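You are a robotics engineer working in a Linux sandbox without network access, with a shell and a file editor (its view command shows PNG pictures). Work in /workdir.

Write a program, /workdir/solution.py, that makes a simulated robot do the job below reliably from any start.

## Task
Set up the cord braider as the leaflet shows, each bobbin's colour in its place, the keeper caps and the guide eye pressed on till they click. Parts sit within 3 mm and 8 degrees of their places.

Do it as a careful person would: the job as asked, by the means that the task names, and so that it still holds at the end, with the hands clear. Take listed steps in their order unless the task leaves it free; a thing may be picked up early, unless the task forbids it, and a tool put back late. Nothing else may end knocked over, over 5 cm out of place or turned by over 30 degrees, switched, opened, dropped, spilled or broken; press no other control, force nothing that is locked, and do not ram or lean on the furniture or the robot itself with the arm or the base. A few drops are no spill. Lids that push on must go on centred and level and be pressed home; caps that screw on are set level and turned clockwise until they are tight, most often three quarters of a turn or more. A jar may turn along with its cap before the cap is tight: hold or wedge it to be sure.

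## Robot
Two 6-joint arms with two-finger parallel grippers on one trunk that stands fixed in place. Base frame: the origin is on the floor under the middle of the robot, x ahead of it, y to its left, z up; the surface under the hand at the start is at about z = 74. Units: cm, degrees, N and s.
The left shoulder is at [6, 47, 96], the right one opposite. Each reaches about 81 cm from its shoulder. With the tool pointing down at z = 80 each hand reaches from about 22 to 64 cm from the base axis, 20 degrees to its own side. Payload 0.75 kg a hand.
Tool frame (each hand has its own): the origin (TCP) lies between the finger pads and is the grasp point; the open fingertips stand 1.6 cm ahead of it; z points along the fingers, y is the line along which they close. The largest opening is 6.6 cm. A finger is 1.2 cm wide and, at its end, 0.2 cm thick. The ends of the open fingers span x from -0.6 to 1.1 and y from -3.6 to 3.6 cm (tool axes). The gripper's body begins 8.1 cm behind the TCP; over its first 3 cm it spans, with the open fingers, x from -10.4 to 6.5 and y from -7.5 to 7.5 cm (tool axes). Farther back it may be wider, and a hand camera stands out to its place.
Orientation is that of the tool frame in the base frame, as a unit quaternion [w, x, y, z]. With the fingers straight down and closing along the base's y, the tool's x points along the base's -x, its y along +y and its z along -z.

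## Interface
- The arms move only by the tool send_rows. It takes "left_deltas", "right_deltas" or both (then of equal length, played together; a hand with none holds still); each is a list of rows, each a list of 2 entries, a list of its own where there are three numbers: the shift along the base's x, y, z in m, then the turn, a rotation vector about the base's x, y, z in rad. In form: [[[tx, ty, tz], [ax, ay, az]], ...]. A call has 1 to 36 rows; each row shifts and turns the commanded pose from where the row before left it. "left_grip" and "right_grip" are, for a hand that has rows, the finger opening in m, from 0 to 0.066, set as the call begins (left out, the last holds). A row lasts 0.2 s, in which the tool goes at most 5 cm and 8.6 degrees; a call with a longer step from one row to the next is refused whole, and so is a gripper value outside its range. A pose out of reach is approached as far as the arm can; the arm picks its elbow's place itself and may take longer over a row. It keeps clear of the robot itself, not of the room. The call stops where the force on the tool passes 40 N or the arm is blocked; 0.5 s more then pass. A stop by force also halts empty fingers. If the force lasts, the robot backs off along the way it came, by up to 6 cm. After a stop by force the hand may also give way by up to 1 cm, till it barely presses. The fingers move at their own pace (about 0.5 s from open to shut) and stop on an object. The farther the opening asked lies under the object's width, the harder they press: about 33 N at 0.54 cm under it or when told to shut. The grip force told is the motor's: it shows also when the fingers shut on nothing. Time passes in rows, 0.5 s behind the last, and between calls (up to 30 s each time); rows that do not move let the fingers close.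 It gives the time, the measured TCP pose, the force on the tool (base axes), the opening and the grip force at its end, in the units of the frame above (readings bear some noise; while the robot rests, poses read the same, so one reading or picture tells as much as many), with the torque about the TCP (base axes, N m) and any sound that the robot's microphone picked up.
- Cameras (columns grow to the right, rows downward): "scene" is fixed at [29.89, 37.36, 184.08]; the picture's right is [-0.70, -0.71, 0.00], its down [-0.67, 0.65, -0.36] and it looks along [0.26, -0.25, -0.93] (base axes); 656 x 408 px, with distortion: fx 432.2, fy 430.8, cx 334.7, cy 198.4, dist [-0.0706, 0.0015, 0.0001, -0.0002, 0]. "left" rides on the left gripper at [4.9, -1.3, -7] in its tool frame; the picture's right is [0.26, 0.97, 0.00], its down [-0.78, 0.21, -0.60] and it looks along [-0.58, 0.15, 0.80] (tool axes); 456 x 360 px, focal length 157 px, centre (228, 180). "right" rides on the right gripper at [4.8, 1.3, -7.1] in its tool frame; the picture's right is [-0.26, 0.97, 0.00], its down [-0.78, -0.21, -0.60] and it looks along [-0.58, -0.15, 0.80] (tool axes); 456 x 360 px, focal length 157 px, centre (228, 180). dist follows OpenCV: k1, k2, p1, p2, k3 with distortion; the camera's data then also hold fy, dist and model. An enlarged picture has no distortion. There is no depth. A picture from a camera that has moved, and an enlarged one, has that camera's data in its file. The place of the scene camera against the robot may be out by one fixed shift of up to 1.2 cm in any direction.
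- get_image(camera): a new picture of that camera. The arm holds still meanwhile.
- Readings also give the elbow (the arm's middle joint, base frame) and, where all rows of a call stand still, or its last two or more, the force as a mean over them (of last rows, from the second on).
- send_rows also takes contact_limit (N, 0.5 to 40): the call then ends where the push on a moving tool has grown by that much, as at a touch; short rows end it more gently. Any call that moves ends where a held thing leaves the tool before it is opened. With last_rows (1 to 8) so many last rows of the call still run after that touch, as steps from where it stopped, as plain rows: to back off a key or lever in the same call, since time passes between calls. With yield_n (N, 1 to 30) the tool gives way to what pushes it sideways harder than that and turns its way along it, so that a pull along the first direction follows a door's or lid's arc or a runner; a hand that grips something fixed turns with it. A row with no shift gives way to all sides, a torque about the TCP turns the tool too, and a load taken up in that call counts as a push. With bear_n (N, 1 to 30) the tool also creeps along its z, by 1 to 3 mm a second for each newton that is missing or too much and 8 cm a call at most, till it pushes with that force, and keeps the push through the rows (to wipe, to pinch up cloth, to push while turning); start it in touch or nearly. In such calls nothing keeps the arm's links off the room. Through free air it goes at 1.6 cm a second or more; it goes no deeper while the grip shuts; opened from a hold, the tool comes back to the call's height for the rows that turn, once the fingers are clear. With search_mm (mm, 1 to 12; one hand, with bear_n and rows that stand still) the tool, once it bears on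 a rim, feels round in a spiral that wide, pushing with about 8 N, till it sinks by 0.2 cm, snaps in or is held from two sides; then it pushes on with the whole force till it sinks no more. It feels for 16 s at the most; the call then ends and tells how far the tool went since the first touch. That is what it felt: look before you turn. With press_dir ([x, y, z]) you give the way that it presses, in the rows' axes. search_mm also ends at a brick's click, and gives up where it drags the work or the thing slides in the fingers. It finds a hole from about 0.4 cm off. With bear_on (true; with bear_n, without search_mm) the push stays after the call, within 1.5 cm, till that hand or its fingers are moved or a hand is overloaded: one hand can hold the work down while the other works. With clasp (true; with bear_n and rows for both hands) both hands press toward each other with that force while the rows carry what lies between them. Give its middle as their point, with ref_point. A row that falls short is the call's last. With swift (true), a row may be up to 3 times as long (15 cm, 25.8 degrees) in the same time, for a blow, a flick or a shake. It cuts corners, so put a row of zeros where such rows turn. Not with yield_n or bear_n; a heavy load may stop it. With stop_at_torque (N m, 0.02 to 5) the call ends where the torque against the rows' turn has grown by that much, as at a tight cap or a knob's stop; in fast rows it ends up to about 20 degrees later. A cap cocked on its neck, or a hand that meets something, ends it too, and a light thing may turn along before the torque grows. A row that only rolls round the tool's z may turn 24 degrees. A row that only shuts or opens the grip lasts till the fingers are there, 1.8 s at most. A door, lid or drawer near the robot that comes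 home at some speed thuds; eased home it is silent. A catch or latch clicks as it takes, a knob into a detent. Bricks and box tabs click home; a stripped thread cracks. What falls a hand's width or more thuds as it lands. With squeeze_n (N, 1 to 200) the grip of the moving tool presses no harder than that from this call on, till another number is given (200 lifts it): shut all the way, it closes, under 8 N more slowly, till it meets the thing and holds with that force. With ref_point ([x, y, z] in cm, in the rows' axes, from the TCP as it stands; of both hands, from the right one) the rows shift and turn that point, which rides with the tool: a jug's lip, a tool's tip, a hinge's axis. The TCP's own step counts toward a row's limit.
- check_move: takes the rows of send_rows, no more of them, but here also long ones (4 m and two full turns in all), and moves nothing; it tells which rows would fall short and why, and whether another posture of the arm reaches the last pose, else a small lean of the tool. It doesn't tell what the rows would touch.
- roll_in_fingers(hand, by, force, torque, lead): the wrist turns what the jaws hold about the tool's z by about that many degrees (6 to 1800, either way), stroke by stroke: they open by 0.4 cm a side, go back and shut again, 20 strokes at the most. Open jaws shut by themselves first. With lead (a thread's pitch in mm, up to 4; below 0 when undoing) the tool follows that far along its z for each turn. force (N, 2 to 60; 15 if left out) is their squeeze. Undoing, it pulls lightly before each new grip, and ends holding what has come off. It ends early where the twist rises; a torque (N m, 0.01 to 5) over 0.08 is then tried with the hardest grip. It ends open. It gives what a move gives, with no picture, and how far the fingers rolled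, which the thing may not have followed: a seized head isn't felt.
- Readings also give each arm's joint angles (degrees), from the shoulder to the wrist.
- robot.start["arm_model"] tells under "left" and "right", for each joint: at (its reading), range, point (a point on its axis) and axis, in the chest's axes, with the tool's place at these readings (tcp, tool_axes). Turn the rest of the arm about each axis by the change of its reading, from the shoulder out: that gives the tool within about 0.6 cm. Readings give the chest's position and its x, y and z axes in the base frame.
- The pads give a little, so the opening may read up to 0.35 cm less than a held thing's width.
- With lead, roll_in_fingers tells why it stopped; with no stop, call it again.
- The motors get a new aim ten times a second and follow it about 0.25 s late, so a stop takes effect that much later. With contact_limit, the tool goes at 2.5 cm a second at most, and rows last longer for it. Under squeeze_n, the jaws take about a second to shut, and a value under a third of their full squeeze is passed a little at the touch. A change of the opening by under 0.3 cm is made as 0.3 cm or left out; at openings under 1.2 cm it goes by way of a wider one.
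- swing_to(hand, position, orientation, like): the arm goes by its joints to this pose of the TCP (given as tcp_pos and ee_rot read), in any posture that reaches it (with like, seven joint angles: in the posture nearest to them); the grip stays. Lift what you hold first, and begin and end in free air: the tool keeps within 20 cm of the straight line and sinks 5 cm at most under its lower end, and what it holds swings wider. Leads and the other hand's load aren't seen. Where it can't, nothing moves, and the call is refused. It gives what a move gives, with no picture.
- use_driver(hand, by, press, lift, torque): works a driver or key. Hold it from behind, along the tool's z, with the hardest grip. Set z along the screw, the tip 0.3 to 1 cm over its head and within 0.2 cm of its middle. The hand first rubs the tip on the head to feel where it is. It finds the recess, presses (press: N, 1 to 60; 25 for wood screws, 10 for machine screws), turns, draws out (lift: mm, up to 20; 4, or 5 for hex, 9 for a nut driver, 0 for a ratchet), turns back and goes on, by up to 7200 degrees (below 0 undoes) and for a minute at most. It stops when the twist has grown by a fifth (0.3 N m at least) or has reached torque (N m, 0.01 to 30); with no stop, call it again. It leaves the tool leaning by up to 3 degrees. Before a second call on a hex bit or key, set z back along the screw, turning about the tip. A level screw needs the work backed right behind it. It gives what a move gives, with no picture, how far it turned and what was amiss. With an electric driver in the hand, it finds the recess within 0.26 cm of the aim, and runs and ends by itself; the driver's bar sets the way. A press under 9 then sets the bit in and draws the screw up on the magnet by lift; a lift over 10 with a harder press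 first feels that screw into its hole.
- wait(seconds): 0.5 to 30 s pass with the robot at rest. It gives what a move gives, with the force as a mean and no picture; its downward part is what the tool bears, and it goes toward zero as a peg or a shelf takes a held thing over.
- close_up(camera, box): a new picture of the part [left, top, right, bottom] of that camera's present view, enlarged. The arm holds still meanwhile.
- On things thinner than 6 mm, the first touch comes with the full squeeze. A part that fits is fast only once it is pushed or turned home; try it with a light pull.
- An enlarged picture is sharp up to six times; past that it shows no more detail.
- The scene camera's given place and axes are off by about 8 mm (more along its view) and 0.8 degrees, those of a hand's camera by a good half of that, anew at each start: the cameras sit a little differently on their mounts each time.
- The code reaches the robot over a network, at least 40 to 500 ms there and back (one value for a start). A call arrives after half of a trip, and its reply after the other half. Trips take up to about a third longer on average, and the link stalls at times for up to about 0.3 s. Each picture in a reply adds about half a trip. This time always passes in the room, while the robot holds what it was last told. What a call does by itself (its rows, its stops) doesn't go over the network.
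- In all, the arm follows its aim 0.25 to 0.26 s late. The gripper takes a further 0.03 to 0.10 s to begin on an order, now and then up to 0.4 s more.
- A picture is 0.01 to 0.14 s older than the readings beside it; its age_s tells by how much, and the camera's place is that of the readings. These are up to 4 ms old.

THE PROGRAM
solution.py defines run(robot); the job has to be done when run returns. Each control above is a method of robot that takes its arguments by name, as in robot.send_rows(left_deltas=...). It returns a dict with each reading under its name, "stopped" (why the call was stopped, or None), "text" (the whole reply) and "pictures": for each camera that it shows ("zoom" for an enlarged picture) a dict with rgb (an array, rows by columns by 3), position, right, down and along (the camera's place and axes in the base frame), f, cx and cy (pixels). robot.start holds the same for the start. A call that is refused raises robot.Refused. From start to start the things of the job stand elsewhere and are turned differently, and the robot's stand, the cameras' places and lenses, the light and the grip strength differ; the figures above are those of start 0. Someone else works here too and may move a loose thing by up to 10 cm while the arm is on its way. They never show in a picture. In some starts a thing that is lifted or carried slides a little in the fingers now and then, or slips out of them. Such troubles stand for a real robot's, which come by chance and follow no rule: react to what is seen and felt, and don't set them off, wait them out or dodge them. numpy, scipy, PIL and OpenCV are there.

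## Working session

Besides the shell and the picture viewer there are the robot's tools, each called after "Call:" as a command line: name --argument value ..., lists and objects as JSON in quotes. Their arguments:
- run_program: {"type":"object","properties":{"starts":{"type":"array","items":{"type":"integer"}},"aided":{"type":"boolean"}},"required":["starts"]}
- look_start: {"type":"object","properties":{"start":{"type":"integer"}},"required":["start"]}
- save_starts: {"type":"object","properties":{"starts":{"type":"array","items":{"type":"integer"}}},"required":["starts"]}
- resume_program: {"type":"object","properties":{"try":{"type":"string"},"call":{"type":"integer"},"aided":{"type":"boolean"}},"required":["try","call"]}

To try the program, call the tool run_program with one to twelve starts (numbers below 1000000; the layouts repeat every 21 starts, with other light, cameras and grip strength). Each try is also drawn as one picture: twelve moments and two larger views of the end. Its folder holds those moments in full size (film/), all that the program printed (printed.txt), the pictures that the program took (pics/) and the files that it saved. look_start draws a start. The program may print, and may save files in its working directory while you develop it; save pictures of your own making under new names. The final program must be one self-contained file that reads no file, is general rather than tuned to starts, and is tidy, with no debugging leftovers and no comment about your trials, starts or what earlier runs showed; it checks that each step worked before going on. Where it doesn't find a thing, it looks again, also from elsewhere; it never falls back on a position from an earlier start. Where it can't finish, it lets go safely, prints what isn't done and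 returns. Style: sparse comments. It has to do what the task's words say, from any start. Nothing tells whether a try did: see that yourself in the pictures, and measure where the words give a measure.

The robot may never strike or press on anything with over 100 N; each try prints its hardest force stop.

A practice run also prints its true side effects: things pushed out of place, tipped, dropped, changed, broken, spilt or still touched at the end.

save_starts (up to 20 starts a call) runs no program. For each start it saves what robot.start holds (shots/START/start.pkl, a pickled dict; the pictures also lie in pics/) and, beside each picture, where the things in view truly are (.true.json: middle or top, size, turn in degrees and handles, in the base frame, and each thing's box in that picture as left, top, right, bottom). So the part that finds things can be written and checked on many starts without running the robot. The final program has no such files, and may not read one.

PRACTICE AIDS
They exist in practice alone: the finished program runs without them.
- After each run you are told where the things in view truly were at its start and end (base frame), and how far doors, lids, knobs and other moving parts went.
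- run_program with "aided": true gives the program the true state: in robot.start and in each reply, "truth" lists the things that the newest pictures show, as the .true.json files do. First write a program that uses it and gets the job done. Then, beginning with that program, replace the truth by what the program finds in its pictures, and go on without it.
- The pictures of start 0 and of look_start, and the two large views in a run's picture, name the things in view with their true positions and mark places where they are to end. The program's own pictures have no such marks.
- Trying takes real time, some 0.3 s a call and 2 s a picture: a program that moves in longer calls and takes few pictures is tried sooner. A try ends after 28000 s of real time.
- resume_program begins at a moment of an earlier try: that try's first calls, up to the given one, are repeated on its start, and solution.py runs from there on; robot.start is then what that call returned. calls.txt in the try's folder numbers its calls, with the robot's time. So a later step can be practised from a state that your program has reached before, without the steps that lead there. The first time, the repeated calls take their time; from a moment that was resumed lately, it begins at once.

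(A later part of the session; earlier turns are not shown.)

Call:
run_program --starts '[15]' --aided true

```text
start 15: the program ran to its end; ended at 801 s after 417 calls; force stops 1, the hardest at 40 N; side effects: none; picture: runs/014_start15/film.png
truly, at the start (base frame, cm): bobbin carrier middle [62.9, 14.7, 78.7], turned 149.0 degrees; red cord bobbin middle [62.7, -9.8, 76.6], turned 74.0 degrees; bobbin carrier middle [71.6, 39.8, 78.7], turned -168.0 degrees; gold cord bobbin middle [32.8, -41.6, 76.6], turned -91.0 degrees; bobbin carrier middle [33.5, 26.9, 78.7], turned -55.0 degrees; red cord bobbin middle [37.0, 0.9, 76.6], turned 83.0 degrees; bobbin carrier middle [40.8, 47.1, 78.7], turned -95.0 degrees; blue cord bobbin middle [50.4, -20.0, 76.6], turned 155.0 degrees; guide arch middle [58.9, 36.9, 81.4], turned -87.0 degrees; hand crank middle [63.0, -23.9, 78.5], turned -89.0 degrees; keeper cap middle [51.2, -28.7, 74.7], turned -111.0 degrees; keeper cap middle [45.2, -31.9, 74.7], turned 60.0 degrees; keeper cap middle [39.7, -24.2, 74.7], turned 78.0 degrees; keeper cap middle [46.2, -44.2, 74.7], turned -117.0 degrees; ceramic guide eye middle [42.3, -17.3, 74.9], turned -159.0 degrees; crank holder middle [63.0, -22.8, 75.8], turned -89.0 degrees
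truly, at the end (base frame, cm): bobbin carrier middle [44.7, 2.7, 81.8], turned 152.0 degrees; red cord bobbin middle [44.5, 11.3, 82.8], turned 100.0 degrees; bobbin carrier middle [44.5, 11.4, 81.8], turned 166.0 degrees; gold cord bobbin middle [44.7, 2.7, 82.9], turned 23.0 degrees; bobbin carrier middle [53.3, 11.4, 81.8], turned -63.0 degrees; red cord bobbin middle [53.3, 2.6, 82.8], turned 37.0 degrees; bobbin carrier middle [53.3, 2.6, 81.8], turned 172.0 degrees; blue cord bobbin middle [53.4, 11.4, 82.8], turned 147.0 degrees; guide arch middle [58.9, 36.9, 81.4], turned -87.0 degrees; hand crank middle [63.0, -23.9, 78.5], turned -89.0 degrees; keeper cap middle [53.3, 2.6, 86.4], turned -120.0 degrees; keeper cap middle [44.5, 11.4, 86.4], turned 172.0 degrees; keeper cap middle [53.3, 11.4, 86.2], turned 143.0 degrees; keeper cap middle [44.8, 2.7, 86.3], turned -20.0 degrees; ceramic guide eye middle [42.3, -17.3, 74.9], turned -159.0 degrees; carrier holder middle [45.2, 34.0, 75.1], turned -90.0 degrees
```

```bash
cd /workdir/runs/014_start15; grep -E "^(left|right)| held|TEXT|TROUB" notes.txt | cut -c1-100 | awk '/^(left|right)/{print; next} /held/{printf "     %s %s z%s %s\n",$2,$3,$0 ~ /x/ ? "" : "", substr($0,index($0,"["),48)} /TEXT|TROUB/{print}' | head -34; echo; awk '/ cap /{c++} c>=1' notes.txt | grep -vE "go |base|at grasp|creep" | cut -c1-150
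```

```text
left carrier [40.8  47.1  73.95] -> [52.3   2.46 77.  ] lean 20 t 35.4
     #2 0.84 z [-0.2   0.03  0.03 -0.34 -0.15  0.13] gap 0.66
     #3 0.74 z [-0.03  0.    0.06  0.06 -0.5  -0.02] gap 0.66
     #4 0.77 z [ 0.02  0.02 -0.01 -0.46  0.33  0.17] gap 0.66
left carrier [33.5  26.9  73.95] -> [52.23 11.26 77.  ] lean 8 t 106.9
     #8 0.84 z [ 0.03 -0.02 -0.02  0.1  -0.22 -0.01] gap 0.66
     #9 0.84 z [-0.    0.    0.02  0.04  0.23 -0.  ] gap 0.66
left carrier [62.9  14.7  73.95] -> [43.5  2.4 77. ] lean 24 t 150.4
     #13 0.83 z [-0.06 -0.02  0.01  0.16 -0.53 -0.06] gap 0.66
     #14 0.78 z [ 0.02  0.   -0.01 -0.01  0.25  0.01] gap 0.66
left carrier [71.6  39.8  73.95] -> [43.43 11.2  77.  ] lean 28 t 195.2
     #18 0.84 z [ 0.02 -0.   -0.04 -0.02  0.24  0.01] gap 0.66
     #19 0.79 z [-0.    0.01 -0.   -0.1  -0.08  0.05] gap 0.66
     #20 0.77 z [-0.04 -0.01 -0.06 -0.19 -1.12  0.11] gap 0.66
right bobbin [ 50.4 -20.   74. ] -> [26. -6. 74.] lean 0 t 57.4
     #24 0.91 z [-0.03 -0.01 -0.    0.24 -0.11 -0.  ] gap 3.74
     #25 0.90 z [ 0.    0.    0.06 -0.09  0.01  0.01] gap 3.74
left bobbin [25.88 -6.2  74.12] -> [52.23 11.26 80.2 ] lean 8 t 251.9
     #29 0.94 z [ 0.05 -0.03  0.02  0.15  0.11 -0.05] gap 3.74
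     #30 0.92 z [-0.01 -0.    0.    0.05 -0.02 -0.04] gap 3.74
left bobbin [37.   0.9 74. ] -> [52.3   2.46 80.2 ] lean 24 t 345.5
     #34 0.90 z [ 0.    0.01  0.03 -0.12 -0.04  0.07] gap 3.74
     #35 0.95 z [-0.01 -0.    0.01  0.05 -0.05 -0.05] gap 3.74
     #36 0.94 z [ 0.   -0.    0.    0.01  0.01 -0.03] gap 3.74
right bobbin [62.7 -9.8 74. ] -> [43.43 11.2  80.2 ] lean 36 t 301.2
     #40 0.91 z [-0.07  0.01  0.02  0.04 -0.3  -0.03] gap 3.74
     #41 0.91 z [ 0.04 -0.01  0.03  0.18  0.34 -0.13] gap 3.71
     #42 0.91 z [-0.   -0.   -0.    0.04 -0.03 -0.03] gap 3.71
right bobbin [ 32.8 -41.6  74. ] -> [43.5  2.4 80.2] lean 16 t 452.4
     #46 0.95 z [-0.   -0.01  0.   -0.02  0.02 -0.02] gap 3.71
     #47 0.92 z [ 0.01  0.01 -0.   -0.1  -0.01  0.02] gap 3.71
     #48 0.94 z [-0.    0.    0.   -0.03  0.03  0.  ] gap 3.71
right cap [ 39.7  -24.2   73.95] -> [26. -6. 74.] lean 0 t 499.7
     #52 0.96 z [-0.02 -0.02  0.04  0.17  0.01  0.  ] gap 1.72

right cap [ 39.7  -24.2   73.95] -> [26. -6. 74.] lean 0 t 499.7
 sight #50 0.98 195 [-0.8  -0.2  -0.01  0.04 -0.14 -0.  ]
 sight #51 0.96 196 [ 0.03  0.05  0.02 -0.04 -0.1  -0.01]
 gap 1.72 1.9
 held #52 0.96 161 [-0.02 -0.02  0.04  0.17  0.01  0.  ] gap 1.72
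 held #53 0.93 163 [ 0.01  0.    0.23  0.16 -0.38 -0.  ] gap 1.72
 held #54 0.93 162 [-0.01 -0.    0.01  0.    0.02 -0.  ] gap 1.72
   enter [0.02 0.09 0.03] tilt 0.2 aim [-0.32 -0.46 -1.28] F [-1.42 -2.86 10.43] gap 1.72
   home [0.02 0.09 0.03] tilt 0.2 aim [-0.32 -0.46 -1.38] F [-2.64 -5.24 11.84] gap 1.72
   relaxed [0.02 0.09 0.04] tilt 0.2 aim [-0.31 -0.44 -0.59] F [0.55 0.9  2.74] gap 1.72
 sight #55 0.97 196 [0.01 0.06 0.05 0.2  0.04 0.04]
left cap [26.01 -5.94 74.05] -> [52.23 11.26 85.4 ] lean 8 t 399.9
 sight #56 0.99 195 [-0.1   0.15 -0.32 -0.15 -0.55 -0.04]
 sight #57 0.97 205 [ 0.06  0.07 -0.    0.03  0.01  0.05]
 gap 1.83 1.9
 held #58 0.92 176 [-0.03  0.01 -0.02  0.1  -0.04 -0.05] gap 1.83
 held #59 0.91 174 [-0.01  0.    0.03  0.04  0.11 -0.04] gap 1.83
 held #60 0.87 174 [ 0.01 -0.   -0.   -0.03  0.21 -0.02] gap 1.83
   enter [ 0.07 -0.01  0.44] tilt 0.4 aim [-0.04  0.47 -1.58] F [ 1.59 -1.16  2.41] gap 1.83
   home [ 0.15 -0.02  0.1 ] tilt 0.8 aim [-0.13  0.48 -1.95] F [ 5.1  -4.35  9.4 ] gap 1.83
   press -1.0 [ 0.25 -0.09  0.12] tilt 1.3 aim [-0.23  0.55 -2.46] F [ 3.58 -3.58 11.82] gap 1.83
   press -1.5 [ 0.34 -0.16  0.14] tilt 1.7 aim [-0.31  0.61 -2.99] F [-0.21 -0.12 13.16] gap 1.83
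  TEXT ['heard: snap']
   press -2.0 [ 0.46 -0.23 -0.04] tilt 2.1 aim [-0.43  0.68 -3.3 ] F [ 1.69 -2.34 14.95] gap 1.83
   press -2.6 [ 0.69 -0.41 -0.  ] tilt 3.0 aim [-0.65  0.85 -3.94] F [ 1.8  -2.11 18.41] gap 1.83
   press -3.2 [ 0.82 -0.52  0.  ] tilt 3.7 aim [-0.76  0.96 -4.54] F [ 2.61 -2.45 21.4 ] gap 1.83
   press -4.0 [ 1.02 -0.66 -0.  ] tilt 4.6 aim [-0.96  1.08 -5.34] F [ 2.36 -1.82 26.78] gap 1.83
   press -5.0 [ 1.18 -0.77 -0.17] tilt 5.2 aim [-1.11  1.19 -6.17] F [-2.08  0.99 28.55] gap 1.83
   relaxed [-0.24  0.22 -0.25] tilt 0.3 aim [ 0.24  0.25 -0.79] F [-7.68  5.46 -2.01] gap 1.83
 sight #61 0.94 195 [ 0.04 -0.02  0.09 -0.11 -0.03  0.1 ]
cost 9.6
right cap [ 51.2  -28.7   73.95] -> [52.3   2.46 85.4 ] lean 32 t 553.0
 sight #62 0.98 202 [-0.73 -0.1  -0.07  0.25 -0.08  0.03]
 sight #63 0.96 184 [ 0.06  0.05 -0.   -0.26 -0.25 -0.  ]
 gap 1.83 1.9
 held #64 0.92 164 [-0.09 -0.01 -0.06  0.04  0.18 -0.03] gap 1.83
 held #65 0.87 163 [ 0.   -0.    0.01  0.    0.21  0.  ] gap 1.83
 held #66 0.91 163 [ 0.    0.   -0.01  0.   -0.06  0.  ] gap 1.83
   enter [0.03 0.18 0.92] tilt 0.7 aim [-0.41 -0.12 -2.04] F [0.32 0.22 2.09] gap 1.83
 held #67 0.85 163 [-0.   -0.01  0.01  0.07  0.07 -0.04] gap 1.83
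   enter [-0.13 -0.05  0.23] tilt 0.2 aim [ 0.   -0.27 -1.92] F [0.6  1.28 1.93] gap 1.83
   home [0.1  0.12 0.15] tilt 1.1 aim [-0.21 -0.42 -2.54] F [2.04 2.31 7.01] gap 1.83
   bear 8 [0.14 0.18 0.15] tilt 1.4 aim [-0.25 -0.47 -2.54] F [2.54 2.86 9.28] gap 1.83
   bear 14 [0.34 0.33 0.17] tilt 2.4 aim [-0.42 -0.59 -2.55] F [ 1.03  1.14 10.86] gap 1.83
   bear 20 [0.67 0.66 0.24] tilt 3.9 aim [-0.71 -0.89 -2.61] F [-0.16  0.26 15.21] gap 1.83
   bear 28 [1.08 1.05 0.15] tilt 5.8 aim [-1.07 -1.23 -2.5 ] F [-2.01 -1.8  20.89] gap 1.83
   relaxed [1.   0.98 0.16] tilt 5.3 aim [-0.99 -1.15 -1.72] F [-5.57 -5.19 19.29] gap 1.83
 sight #68 0.89 178 [ 0.04  0.04  0.18 -0.42  0.2   0.  ]
cost 10.8
right cap [ 45.2  -31.9   73.95] -> [43.43 11.2  85.4 ] lean 36 t 683.6
 sight #69 0.99 195 [-0.72 -0.15 -0.1  -0.27 -0.4   0.05]
 sight #70 0.98 183 [ 0.04 -0.05  0.02  0.27  0.46  0.19]
 gap 1.76 1.9
 held #71 0.93 152 [ 0.   -0.01 -0.07 -0.07  0.17  0.05] gap 1.76
 held #72 0.88 149 [-0.03 -0.    0.03 -0.03  0.06  0.02] gap 1.76
 held #73 0.88 148 [-0.   -0.01  0.01  0.2   0.03 -0.15] gap 1.76
   enter [0.07 0.2  1.12] tilt 1.2 aim [ 0.36 -0.27 -1.35] F [3.87 6.43 3.81] gap 1.76
 held #74 0.89 149 [ 0.   -0.   -0.01  0.03 -0.1  -0.02] gap 1.76
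   enter [-0.1  -0.11  0.25] tilt 0.3 aim [ 0.1  -0.13 -1.21] F [0.31 1.98 2.19] gap 1.76
   home [0.06 0.09 0.19] tilt 1.2 aim [-0.04 -0.32 -1.84] F [0.98 2.   6.75] gap 1.76
   press -1.0 [0.11 0.21 0.2 ] tilt 1.7 aim [-0.1  -0.43 -2.35] F [1.27 2.68 9.54] gap 1.76
   press -1.5 [0.21 0.34 0.2 ] tilt 2.4 aim [-0.18 -0.54 -2.84] F [ 0.88  2.37 11.23] gap 1.76
   press -2.0 [0.32 0.45 0.19] tilt 2.9 aim [-0.28 -0.65 -3.34] F [ 1.09  2.01 12.82] gap 1.76
   press -2.6 [0.43 0.57 0.21] tilt 3.5 aim [-0.39 -0.76 -3.95] F [-1.26 -0.71 14.72] gap 1.76
   press -3.2 [0.53 0.71 0.23] tilt 4.1 aim [-0.48 -0.89 -4.56] F [-1.65 -1.49 16.38] gap 1.76
   press -4.0 [0.67 0.92 0.24] tilt 4.9 aim [-0.62 -1.09 -5.36] F [-0.95 -0.73 18.89] gap 1.76
   press -5.0 [0.85 1.13 0.22] tilt 6.0 aim [-0.78 -1.28 -6.33] F [-0.81 -0.8  22.89] gap 1.76
   relaxed [-0.01 -0.06  0.29] tilt 0.6 aim [ 0.01 -0.17 -1.15] F [-4.76 -5.79  1.95] gap 1.76
 sight #75 0.96 187 [ 0.01 -0.01  0.18  0.06 -0.22  0.02]
cost 6.8
right cap [ 46.2  -44.2   73.95] -> [43.5  2.4 85.4] lean 16 t 754.1
 sight #76 0.93 196 [-0.65 -0.21  0.01 -0.23 -0.24  0.08]
 sight #77 0.94 195 [ 0.05 -0.03 -0.03  0.1   0.19  0.17]
 gap 1.79 1.9
 held #78 0.91 159 [-0.04 -0.03  0.    0.6  -0.02 -0.22] gap 1.79
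 held #79 0.90 160 [ 0.01 -0.   -0.01  0.13  0.17 -0.03] gap 1.79
 held #80 0.93 160 [ 0.01 -0.   -0.01  0.07  0.05 -0.02] gap 1.79
   enter [0.08 0.02 0.47] tilt 0.6 aim [-0.47 -0.01 -1.5 ] F [0.48 0.42 1.6 ] gap 1.79
   home [0.15 0.12 0.14] tilt 1.0 aim [-0.54 -0.11 -1.87] F [1.85 2.17 5.22] gap 1.79
   bear 8 [0.26 0.26 0.15] tilt 1.5 aim [-0.64 -0.23 -1.88] F [2.21 3.07 8.09] gap 1.79
  TEXT ['heard: snap']
   bear 14 [0.36 0.43 0.06] tilt 2.3 aim [-0.73 -0.38 -1.79] F [ 1.82  2.6  11.62] gap 1.79
   bear 20 [0.63 0.85 0.06] tilt 3.8 aim [-0.97 -0.75 -1.78] F [ 0.85  0.73 15.7 ] gap 1.76
   bear 28 [0.95 1.16 0.01] tilt 5.3 aim [-1.25 -1.02 -1.74] F [-0.05 -0.97 23.49] gap 1.76
   relaxed [0.94 1.12 0.03] tilt 5.1 aim [-1.24 -0.97 -0.96] F [-3.95 -5.77 18.32] gap 1.76
  TEXT ['stops so far: 1, the hardest at 40 N', 'stopped in row 1 (right hand): the force on the tool passed its limit at 40 N (the readings are from 
TROUBLE stopped in row 1 (right hand): the force on the tool passed its limit at 40 N (the readings are from after the stop); the commanded pose is no
```

```bash
cd /workdir; ls; ls src ex runs; wc -l src/*.py ex/*.py; cat build.sh
```

```text
build.sh
ex
mont.py
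pics
runs
shots
solution.py
src
start0
ex:
an3.py
an3b.py
an3c.py
base0.py
bases.pkl
cal.pkl
chk1.py
dev.py
e1.py
e2.py
errmodel.py
errmodel2.py
fing.py
fing2.py
fitbase.py
fitparts.py
kin0.py
showlog.py
t1.py
t2.py
t3.py
t4.py
t5.py
t6.py
truth.py
x3.py
x4.py
x5.py
x6.py
x7.py
x8.py
xcommon.py
xlib.py

runs:
002_start0
003_start7
004_start28
004_start7
005_start3
005_start7
006_start28
006_start3
007_start16
008_start3
009_start12
010_start12
011_start15
012_start15
013_start15
014_start15

src:
a_geom.py
b_shape.py
c_parts.py
d_view.py
e_kin.py
f_arm.py
g_scene.py
h_plan.py
i_job.py
    85 src/a_geom.py
   110 src/b_shape.py
   106 src/c_parts.py
   150 src/d_view.py
    43 src/e_kin.py
   195 src/f_arm.py
    72 src/g_scene.py
   163 src/h_plan.py
   273 src/i_job.py
    19 ex/an3.py
     5 ex/an3b.py
    21 ex/an3c.py
    55 ex/base0.py
    16 ex/chk1.py
    43 ex/dev.py
    20 ex/e1.py
    29 ex/e2.py
    49 ex/errmodel.py
    22 ex/errmodel2.py
    23 ex/fing.py
    27 ex/fing2.py
    23 ex/fitbase.py
    32 ex/fitparts.py
    30 ex/kin0.py
    12 ex/showlog.py
    10 ex/t1.py
    15 ex/t2.py
    23 ex/t3.py
    10 ex/t4.py
    19 ex/t5.py
    33 ex/t6.py
    16 ex/truth.py
    59 ex/x3.py
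    23 ex/x4.py
    51 ex/x5.py
    55 ex/x6.py
    22 ex/x7.py
    26 ex/x8.py
    18 ex/xcommon.py
    52 ex/xlib.py
  2055 total
#!/bin/bash
# build.sh [extra files]: concatenates src (and experiment files) into solution.py
cd /workdir; cat src/*.py "$@" > solution.py; python -m pyflakes solution.py 2>/dev/null; python -c "compile(open('solution.py').read(),'s','exec')"
```

```bash
cd /workdir; cat src/a_geom.py src/b_shape.py src/c_parts.py
```

```text
"""Sets up the cord braider. Lengths are in cm and angles in radians unless named otherwise."""
import itertools
import re

import cv2
import numpy as np
from scipy.sparse.csgraph import dijkstra
from scipy.spatial import ConvexHull
from scipy.spatial.transform import Rotation

DEG = np.pi / 180
EX, EY, EZ = np.eye(3)


# ---------------------------------------------------------------- geometry

def rot(v):
    return cv2.Rodrigues(np.asarray(v, float))[0]


def rotvec(R):
    return Rotation.from_matrix(R[:3, :3]).as_rotvec()


def norm(v):
    return np.linalg.norm(v, axis=-1)


def unit(v):
    return v / np.maximum(norm(v), 1e-9)[..., None]


def wrap(a):
    return (a + np.pi) % (2 * np.pi) - np.pi


def pose(t=(0, 0, 0), R=np.eye(3)):
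    T = np.zeros(np.broadcast_shapes(np.shape(t)[:-1], R.shape[:-2]) + (4, 4))
    T[..., :3, :3], T[..., :3, 3], T[..., 3, 3] = R[..., :3, :3], t, 1
    return T


def raised(T, height):
    return pose((0, 0, height)) @ T


def turn(v):
    return pose(R=rot(v))


def inv(T):
    return np.linalg.inv(T)


def apply(T, X):
    if T.ndim > 2:
        return X @ np.swapaxes(T[:, :3, :3], 1, 2) + T[:, None, :3, 3]
    return np.asarray(X, float) @ T[:3, :3].T + T[:3, 3]


def nudged(T, d):
    """T shifted by d[:3] and turned about its own origin by d[3:], both in world axes."""
    return pose(T[:3, 3] + d[:3], rot(d[3:]) @ T[:3, :3])


def offset(T, T0):
    return np.r_[T[:3, 3] - T0[:3, 3], rotvec(T[:3, :3] @ T0[:3, :3].T)]


def swing(a, b):
    """The least rotation that takes direction a to direction b."""
    c = np.cross(a, b)
    if norm(c) < 1e-9:
        c = 1e-8 * np.cross(a, EX if abs(a[0]) < 0.9 else EY)
    return rot(unit(c) * np.arctan2(norm(c), np.dot(a, b)))


def heading(v):
    return np.arctan2(v[1], v[0])


def tilt(T):
    return np.arccos(np.clip(T[2, 2], -1, 1))


# ---------------------------------------------------------------- shapes

def box_corners(lo, hi):
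    return np.array(list(itertools.product(*zip(lo, hi))), float)


def skin_points(corners, spacing):
    """Points on the surface of the convex hull of the corners, about spacing apart."""
    corners = np.asarray(corners, float)
    points = [corners]
    for face in corners[ConvexHull(corners).simplices]:
        n = int(np.ceil(norm(face - face[[1, 2, 0]]).max() / spacing * 2))
        points.append(np.array([(i, j, n - i - j) for i in range(n + 1) for j in range(n + 1 - i)]) @ face / n)
    points = np.vstack(points)
    return points[np.sort(np.unique(np.floor(points / spacing), axis=0, return_index=True)[1])]


class Shape:
    """A rigid thing: convex solids, and the edges by which a camera knows it."""

    def __init__(self, spacing=0.2):
        self.spacing = spacing
        self.hulls, self.corners, self.cones, self.bodies = [], [], [], []
        self.fixed = np.zeros((0, 7))

    def line(self, a, b, sign=0):
        self.fixed = np.vstack([self.fixed, self._samples(a, b, sign)])
        return self

    def _samples(self, a, b, sign=0):
        a, b = np.asarray(a, float), np.asarray(b, float)
        n = max(1, int(norm(b - a) / self.spacing))
        s = (np.arange(n)[:, None] + 0.5) / n
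        return np.c_[a + s * (b - a), np.tile(np.r_[unit(b - a), sign], (n, 1))]

    def loop(self, points):
        for a, b in zip(points, np.roll(points, -1, axis=0)):
            self.line(a, b)
        return self

    def circle(self, r, z, at=(0, 0), sign=0):
        n = max(10, int(2 * np.pi * r / self.spacing))
        a = np.arange(n) * 2 * np.pi / n
        c, s, o = np.cos(a), np.sin(a), np.ones(n)
        self.fixed = np.vstack([self.fixed, np.c_[at[0] + r * c, at[1] + r * s, z * o, -s, c, 0 * o, sign * o]])
        return self

    def solid(self, points):
        points = np.asarray(points, float)
        self.hulls.append(np.unique(ConvexHull(points).equations.round(5), axis=0))
        self.corners.append(points)
        return self

    def box(self, lo, hi, edges=True):
        points = box_corners(lo, hi)
        if edges:
            for a, b in itertools.combinations(points, 2):
                if np.count_nonzero(a != b) == 1:
                    self.line(a, b)
        self.bodies.append((points.mean(0), np.ptp(points, axis=0) / 2, False))
        return self.solid(points)

    def lathe(self, profile, at=(0, 0), edges=True):
        """A convex turned piece; profile lists (radius, z) from the bottom up."""
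        if edges:
            for r, z in profile:
                self.circle(r, z, at)
            self.cones += [(at, *p, *q) for p, q in zip(profile, profile[1:])]
        r, z = np.array(profile, float).T
        self.bodies.append((np.r_[at, (z[0] + z[-1]) / 2], np.r_[r.max(), r.max(), np.ptp(z) / 2], True))
        a = np.arange(20) * np.pi / 10
        return self.solid([(at[0] + r * np.cos(b), at[1] + r * np.sin(b), z) for r, z in profile for b in a])

    def bounds(self):
        points = np.vstack(self.corners)
        return box_corners(points.min(0), points.max(0))

    def hides(self, eye, X, skin=0.02):
        """Which of the points X lie behind this shape, shrunk by skin, as seen from eye."""
        hidden = np.zeros(len(X), bool)
        for planes in self.hulls:
            start = X @ planes[:, :3].T + planes[:, 3] + skin
            slope = (eye - X) @ planes[:, :3].T
            s = -start / np.where(np.abs(slope) < 1e-9, 1e-9, slope)
            enter = np.where(slope < 0, s, 0).max(1, initial=0)
            hidden |= enter < np.where(slope >= 0, s, 1).min(1, initial=1)
        return hidden

    def edges(self, eye):
        """Rows of point, tangent and contrast sign for the edges that show from eye."""
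        rows = [self.fixed]
        for at, r0, z0, r1, z1 in self.cones:
            d = eye[:2] - at
            c = (r0 + (r1 - r0) * (eye[2] - z0) / (z1 - z0)) / max(norm(d), 1e-6)
            if abs(c) < 1:
                for a in heading(d) + np.array([1, -1]) * np.arccos(c):
                    u = np.array([np.cos(a), np.sin(a)])
                    rows.append(self._samples(np.r_[at + r0 * u, z0], np.r_[at + r1 * u, z1]))
        rows = np.vstack(rows)
        return rows[~self.hides(eye, rows[:, :3])]

    def distance(self, X):
        best = np.full(X.shape[:-1], np.inf)
        for centre, half, round_ in self.bodies:
            d = np.abs(X - centre)
            d = np.stack([norm(d[..., :2]), d[..., 2]], -1) - half[1:] if round_ else d - half
            best = np.minimum(best, norm(np.maximum(d, 0)) + np.minimum(d.max(-1), 0))
        return best


# ---------------------------------------------------------------- the kit and the hand

TABLE, DECK = 74.0, 78.6
HOLES = np.array([(4.4, 4.4), (4.4, -4.4), (-4.4, 4.4), (-4.4, -4.4)])
OPEN = 6.6


def base_shape():
    s = Shape(0.3).box((-8.2, -11, -1.8), (8.2, 11, 0))
    for at in ((4.4, 0), (-4.4, 0), (0, 4.4), (0, -4.4)):
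        s.circle(2.97, 0, at, -1).circle(3.32, 0, at, 1).circle(0.435, 0.02, at, 1)
    for at in HOLES:
        s.circle(0.51, 0, at)
    for y in (9, -9):
        s.box((-1.09, y - 1.09, 0), (1.09, y + 1.09, 3.13)).circle(0.5, 3.13, (0, y))
    s.box((-0.49, -16.89, -0.5), (0.49, -15.91, 1.55))
    s.box((-8.8, -19.2, -4.6), (8.8, 11.2, -3.6), False).box((-7.6, -10.4, -3.4), (7.6, 10.4, -1.8), False)
    s.lathe([(2.3, -3.4), (2.3, -1.0)], (0, -16.4), False).lathe([(1.1, -1.0), (1.1, -0.5)], (0, -16.4), False)
    return s.box((-1.5, -15, -3.4), (1.5, -10, -2.0), False)


def carrier_shape():
    s = Shape(0.12).lathe([(0.3, 0), (0.45, 0.2), (0.45, 1.6)]).lathe([(1.7, 1.6), (1.7, 1.9)])
    return s.lathe([(1.0, 1.9), (1.0, 3.2)]).lathe([(0.4, 3.2), (0.4, 9.2), (0.28, 9.5)])


def bobbin_shape():
    s = Shape(0.15).lathe([(1.9, 0), (1.9, 0.3)]).lathe([(1.76, 0.3), (1.76, 4.9)], edges=False)
    s.cones.append(((0, 0), 1.76, 0.3, 1.76, 4.9))
    s.lathe([(1.9, 4.9), (1.9, 5.2)])
    for r, z in itertools.product((1.67, 0.76), (0, 5.2)):
        s.circle(r, z)
    return s


def arch_shape():
    s = Shape(0.25).box((-10.2, -1.4, 12.7), (10.2, 1.4, 13.7)).circle(0.8, 13.7)
    for x in (9, -9):
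        s.lathe([(0.3, 0), (0.45, 0.2), (0.45, 12.7)], (x, 0))
    return s


def crank_shape():
    s = Shape(0.12).box((-1.2, -1.2, 0), (1.2, 1.2, 2.0)).box((1.2, -0.65, 1.3), (5.6, 0.65, 2.0))
    s.loop([(0.55, 0.55, 2), (0.55, -0.55, 2), (-0.55, -0.55, 2), (-0.55, 0.55, 2)])
    knob = [(0.55, 2.0), (0.96, 2.93), (0.93, 4.8), (0.78, 5.0)]
    s.cones += [((4.85, 0), *p, *q) for p, q in zip(knob, knob[1:])]
    return s.lathe(knob, (4.85, 0), False).circle(0.85, 4.95, (4.85, 0))


def cap_shape():
    return Shape(0.08).lathe([(0.95, 0), (0.95, 1.17), (0.71, 1.49)])


def eye_shape():
    s = Shape(0.08).lathe([(0.55, 0), (0.66, 0.2), (0.66, 0.8)]).lathe([(1.18, 0.8), (1.18, 1.68), (1.12, 1.8)])
    return s.circle(0.485, 1.8)


BASE = base_shape()
STAND = Shape().box((-20, -70, TABLE), (17.6, 70, 83.4), False)
ARCH_HOLDER = Shape().box((-11.2, -2.5, -0.6), (11.2, 2.5, 3.4))
CRANK_HOLDER = Shape().box((-6.8, -2.8, -2), (8.7, 2.8, 0))
CARRIER_HOLDER = Shape().box((-6.2, -6.6, 0), (6.2, 6.6, 2.2))

# Finger points are (x, distance outward from the pad, z) in the tool's axes.
FINGER_TIP = np.array([(0.8, 0, 1.6), (-0.12, 0, 1.6), (0.8, 0.29, 1.6), (-0.12, 0.29, 1.6), (-2.8, 0.78, -5.7),
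                       (-2.7, 3.0, -5.7), (1.85, 2.5, -3.4), (1.8, 0.55, -3.6), (2.1, 0.8, -5.8)])
FINGER_ROOT = np.array([(1.8, 0.6, -3.6), (1.85, 2.5, -3.4), (2.2, 3.3, -4.1), (1.9, 4.6, -5.1), (2.2, 0.8, -5.8),
                        (2.1, 4.8, -5.9), (-2.8, 0.8, -5.7), (-2.8, 4.2, -5.7), (-2.8, 0.8, -8.2), (2.2, 0.8, -8.2),
                        (2.1, 4.2, -8.2), (-2.8, 4.2, -8.2)])
HAND_BLOCKS = [((-2.8, -7.3, -11.6), (1.6, 7.3, -8.1)), ((-10.4, -2.3, -14.5), (-2.8, 2.3, -9.6)),
               ((-3.6, -3.6, -23), (3.2, 3.6, -11.6))]
HAND_CAMERA = [(x, y, z) for x, z in ((1.6, -8.1), (4.3, -7.5), (5.6, -6.6), (6.6, -7.9), (5.3, -9), (1.6, -9.5))
               for y in (-2.2, 2.2)]


def fingers(gap):
    s = Shape(0.1)
    for side in (1, -1):
        def place(p):
            return (np.asarray(p, float) + [0, gap / 2, 0]) * [1, side, 1]
        s.solid(place(FINGER_TIP)).solid(place(FINGER_ROOT))
        s.line(place((0.8, 0, 1.6)), place((-0.12, 0, 1.6))).line(place((-0.18, 0.02, 1.43)), place((-2.2, 0.6, -4)))
        s.line(place((0.85, 0.39, 1.37)), place((1.75, 2.29, -3)))
    return s


def hand_shape():
    s = Shape().box((-2.8, -7.5, -8.1), (2.2, 7.5, -3), False).box((-2, -5.5, -3), (1.8, 5.5, 1.6), False)
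    for lo, hi in HAND_BLOCKS + [(np.min(HAND_CAMERA, 0), np.max(HAND_CAMERA, 0))]:
        s.box(lo, hi, False)
    return s


HAND_SHAPE, FOREARM = hand_shape(), Shape().lathe([(4.5, -3), (4.5, 33)], edges=False)
FINGER_POINTS = np.vstack([FINGER_TIP[:4], skin_points(FINGER_TIP, 0.9), skin_points(FINGER_ROOT, 1.5)])
BODY_POINTS = np.vstack([skin_points(HAND_CAMERA, 1.0)] + [skin_points(box_corners(*b), spacing)
                                                           for b, spacing in zip(HAND_BLOCKS, (1.6, 1.6, 3.0))])


def hand_points(gap):
    one = FINGER_POINTS + [0, gap / 2, 0]
    return np.vstack([one, one * [1, -1, 1], BODY_POINTS])
```

```bash
cd /workdir; cat src/d_view.py src/e_kin.py
```

```text
# ---------------------------------------------------------------- pictures

class View:
    """A picture with its camera pose T; blockers are (shape, pose in the camera frame) pairs."""

    def __init__(self, picture, T=None, blockers=()):
        self.rgb = np.asarray(picture["rgb"], np.float32)
        self.f = np.array([picture["f"], picture.get("fy", picture["f"])])
        self.centre = np.array([picture["cx"], picture["cy"]]) - 0.5
        self.k = picture["dist"][:2] if "dist" in picture else (0, 0)
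        self.size = np.array(self.rgb.shape[1::-1])
        self.T = camera_pose(picture) if T is None else T
        self.blockers = list(blockers)
        self.tone = np.log(cv2.GaussianBlur(self.rgb, (0, 0), 0.7) + 0.6 * np.median(self.rgb) + 10)

    def local(self, X):
        return (np.asarray(X, float) - self.T[:3, 3]) @ self.T[:3, :3]

    def project(self, X):
        C = self.local(X)
        n = C[..., :2] / np.maximum(C[..., 2:], 0.3)
        r2 = np.minimum((n * n).sum(-1, keepdims=True), 2.0)
        return n * (1 + self.k[0] * r2 + self.k[1] * r2 * r2) * self.f + self.centre

    def ray(self, u):
        n = m = (np.asarray(u, float) - self.centre) / self.f
        for _ in range(6):
            r2 = (n * n).sum(-1, keepdims=True)
            n = m / (1 + self.k[0] * r2 + self.k[1] * r2 * r2)
        return unit(np.concatenate([n, np.ones_like(n[..., :1])], -1) @ self.T[:3, :3].T)

    def on_level(self, u, z):
        d = self.ray(u)
        return self.T[:3, 3] + d * (z - self.T[2, 3]) / np.minimum(d[..., 2:], -1e-3)

    def inside(self, u, margin=2):
        return np.all((u >= margin) & (u <= self.size - 1 - margin), axis=-1)

    def shows(self, X, others=()):
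        C = self.local(X)
        seen = self.inside(self.project(X)) & (C[:, 2] > 1)
        skin = 2.5 / self.f[0]
        for shape, T in self.blockers + [(s, inv(self.T) @ P) for s, P in others]:
            back = inv(T)
            seen[seen] = ~shape.hides(back[:3, 3], apply(back, C[seen]), -skin * norm(T[:3, 3]))
        return seen

    def outline(self, shape, T, others=()):
        """World points, pixels, picture normals and contrast signs of the visible edges."""
        rows = shape.edges(apply(inv(T), self.T[:3, 3]))
        rows = rows[self.shows(apply(T, rows[:, :3]), others)]
        X = apply(T, rows[:, :3])
        u = self.project(X)
        t = unit(self.project(X + 0.01 * rows[:, 3:6] @ T[:3, :3].T) - u)
        return X, u, np.c_[-t[:, 1], t[:, 0]], rows[:, 6]

    def steps(self, u, n, sign, reach):
        """Offsets and strengths of the colour steps along each normal."""
        s = np.arange(-reach - 2, reach + 3)
        line = u[:, None] + s[None, :, None] * n[:, None]
        side = 1.5 * np.c_[-n[:, 1], n[:, 0]][:, None]
        a, b, c = (sample(self.tone, line + k * side) for k in (-1, 0, 1))
        mean = (a + b + c) / 3
        g = (mean[:, 2:] - mean[:, :-2]) / 2
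        m = norm(g) * (g.sum(-1) * sign[:, None] >= 0)
        lo, mid, hi = m[:, :-2], m[:, 1:-1], m[:, 2:]
        peak = (mid > lo) & (mid >= hi) & (mid > 0.012) & (norm(a - c)[:, 2:-2] / 3 < 0.6 * mid + 0.005)
        shift = np.clip(0.5 * (hi - lo) / np.maximum(2 * mid - lo - hi, 1e-6), -0.5, 0.5)
        return s[2:-2] + shift, peak * mid ** 2 / (mid ** 2 + 0.04 ** 2)


def camera_pose(picture):
    axes = np.array([picture["right"], picture["down"], picture["along"]], float).T
    return pose(picture["position"], rot(rotvec(axes)))


def sample(image, u):
    u = np.asarray(u, np.float32)
    return cv2.remap(image, u[..., 0], u[..., 1], cv2.INTER_LINEAR, borderMode=cv2.BORDER_REPLICATE)


class Fit:
    """A fitted pose, the share of its visible edges that were found, their count, and how firmly they hold it."""

    def __init__(self, T, share=0.0, count=0, info=np.zeros((6, 6)), pull=np.zeros(6)):
        self.T, self.share, self.count, self.info, self.pull = T, share, count, info, pull


def edge_terms(shape, T, view, reach, others=()):
    X, u, n, sign = view.outline(shape, T, others)
    if len(X) == 0:
        return np.zeros((0, 6)), np.zeros((0, 2 * reach + 1)), np.zeros((0, 2 * reach + 1))
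    G = np.stack([((view.project(X + 0.01 * e) - u) * n).sum(1) * 100 for e in np.eye(3)], 1)
    return (np.c_[G, np.cross(X - T[:3, 3], G)], *view.steps(u, n, sign, reach))


def refine(shape, T, views, sigma, reach=6, others=(), prior=None):
    """Pulls the shape's edges onto those in the views; sigma is the spread, or covariance, about the prior."""
    prior = T if prior is None else prior
    stiff = np.linalg.inv(sigma) if np.ndim(sigma) == 2 else np.diag(1 / np.square(sigma))
    for span in (reach, max(3, reach // 2), 3):
        J, where, strength = map(np.vstack, zip(*[edge_terms(shape, T, v, span, others) for v in views]))
        if len(J) < 8:
            return Fit(T)
        d, pull = np.zeros(6), offset(prior, T)
        for width in np.geomspace(span / 2, 0.6, 6):
            w = strength * np.exp(-0.5 * ((where - (J @ d)[:, None]) / width) ** 2)
            w /= w.sum(1, keepdims=True) + 0.25
            info = J.T @ (J * w.sum(1)[:, None])
            d = np.linalg.solve(info + stiff, J.T @ (w * where).sum(1) + stiff @ pull)
        T = nudged(T, d)
    found = (strength * (np.abs(where - (J @ d)[:, None]) < 1.3)).max(1)
    return Fit(T, float(np.minimum(found / 0.35, 1).mean()), len(J), info, stiff @ offset(T, prior))


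def slide(shape, T, view, reach, others=(), keep=3):
    """The best places for the shape when slid across the picture by up to reach pixels: (score, pixel, moved pixel)."""
    X, u, n, sign = view.outline(shape, T, others)
    if len(X) < 8:
        return []
    pick = np.linspace(0, len(X) - 1, min(len(X), 160)).astype(int)
    u, n, sign = u[pick], n[pick], sign[pick]
    step = max(1.5, reach / 22)
    tone = cv2.GaussianBlur(view.tone, (0, 0), 0.6 * step)
    gx, gy = (cv2.Sobel(tone, cv2.CV_32F, *o, scale=step / 8) for o in ((1, 0), (0, 1)))
    s = np.arange(-round(reach / step), round(reach / step) + 1) * step
    shifts = np.stack(np.meshgrid(s, s), -1).reshape(-1, 2)
    at = u[:, None] + shifts
    ax, ay = sample(gx, at), sample(gy, at)
    nx, ny = n.astype(np.float32).T[:, :, None, None]
    across, along = ax * nx + ay * ny, ay * nx - ax * ny
    m = np.maximum(norm(across) - 1.5 * norm(along), 0) * (across.sum(-1) * sign[:, None] >= 0) * view.inside(at)
    score = (m / (m + 0.05)).mean(0).reshape(len(s), len(s)).astype(np.float32)
    peaks = np.flatnonzero(score >= cv2.dilate(score, np.ones((5, 5))))
    peaks = peaks[np.argsort(-score.flat[peaks])[:keep]]
    return [(score.flat[i], u.mean(0), u.mean(0) + shifts[i]) for i in peaks]


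def locate(shape, guesses, view, sigma, reach, others=(), about_camera=False, tries=3):
    """Finds the shape within reach pixels of where one of the guessed poses puts it."""
    guesses, eye = np.reshape(guesses, (-1, 4, 4)), view.T[:3, 3]
    found = [(*s, T) for T in guesses for s in slide(shape, T, view, reach, others)]
    fits = [Fit(guesses[0])]
    for _, u0, u1, T in sorted(found, key=lambda s: -s[0])[:tries]:
        moved = pose(eye, swing(view.ray(u0), view.ray(u1))) @ pose(-eye) @ T
        start = moved if about_camera else pose(moved[:3, 3], T)
        fits.append(refine(shape, start, [view], sigma, int(np.clip(reach / 4, 4, 10)), others))
    return max(fits, key=lambda f: f.share * min(f.count, 60))


# ---------------------------------------------------------------- arm kinematics

UPPER, CRANK_ANGLE, FORE, HAND = np.hypot(5.955, 30), np.arctan2(5.955, 30), 30.0, 19.98


def euler_zy(a, b):
    ca, sa, cb, sb = np.cos(a), np.sin(a), np.cos(b), np.sin(b)
    return np.stack([ca * cb, -sa, ca * sb, sa * cb, ca, sa * sb, -sb, 0 * sa, cb], -1).reshape(*np.shape(a), 3, 3)


def elbow(shoulder, q):
    return shoulder + euler_zy(q[..., 0], q[..., 1]) @ [5.955, 0, 30]


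def forward(shoulder, q):
    a, b, c, d, e, f = np.moveaxis(q, -1, 0)
    fore = euler_zy(a, b + c)
    R = fore @ euler_zy(d, e) @ euler_zy(f, 0 * f)
    return pose(elbow(shoulder, q) + FORE * fore[..., 2] + HAND * R[..., 2], R)


def jacobian(q):
    T = forward(np.zeros(3), q + np.vstack([np.zeros(6), 1e-5 * np.eye(6)]))
    return np.array([offset(moved, T[0]) for moved in T[1:]]).T / 1e-5


def inverse(shoulder, T):
    """Joint angles, with the wrist bent downward, for a stack of tool poses; NaN where out of reach."""
    d = T[..., :3, 3] - HAND * T[..., :3, 2] - shoulder
    c = ((d * d).sum(-1) - UPPER ** 2 - FORE ** 2) / (2 * UPPER * FORE)
    bend = np.arccos(np.where(np.abs(c) < 1, c, np.nan))
    waist = np.arctan2(d[..., 1], d[..., 0])
    lift = np.arctan2(norm(d[..., :2]), d[..., 2]) - np.arctan2(FORE * np.sin(bend), UPPER + FORE * np.cos(bend))
    W = np.swapaxes(euler_zy(waist, lift + bend), -1, -2) @ T[..., :3, :3]
    return np.stack([waist, lift - CRANK_ANGLE, bend + CRANK_ANGLE, np.arctan2(W[..., 1, 2], W[..., 0, 2]),
                     np.arccos(np.clip(W[..., 2, 2], -1, 1)), np.arctan2(W[..., 2, 1], -W[..., 2, 0])], -1)


def hand_axes(azimuth, lean):
    """Tool axes with the jaws level and the fingers leaning from straight down toward the azimuth."""
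    return euler_zy(*np.broadcast_arrays(azimuth, np.pi - lean))
```

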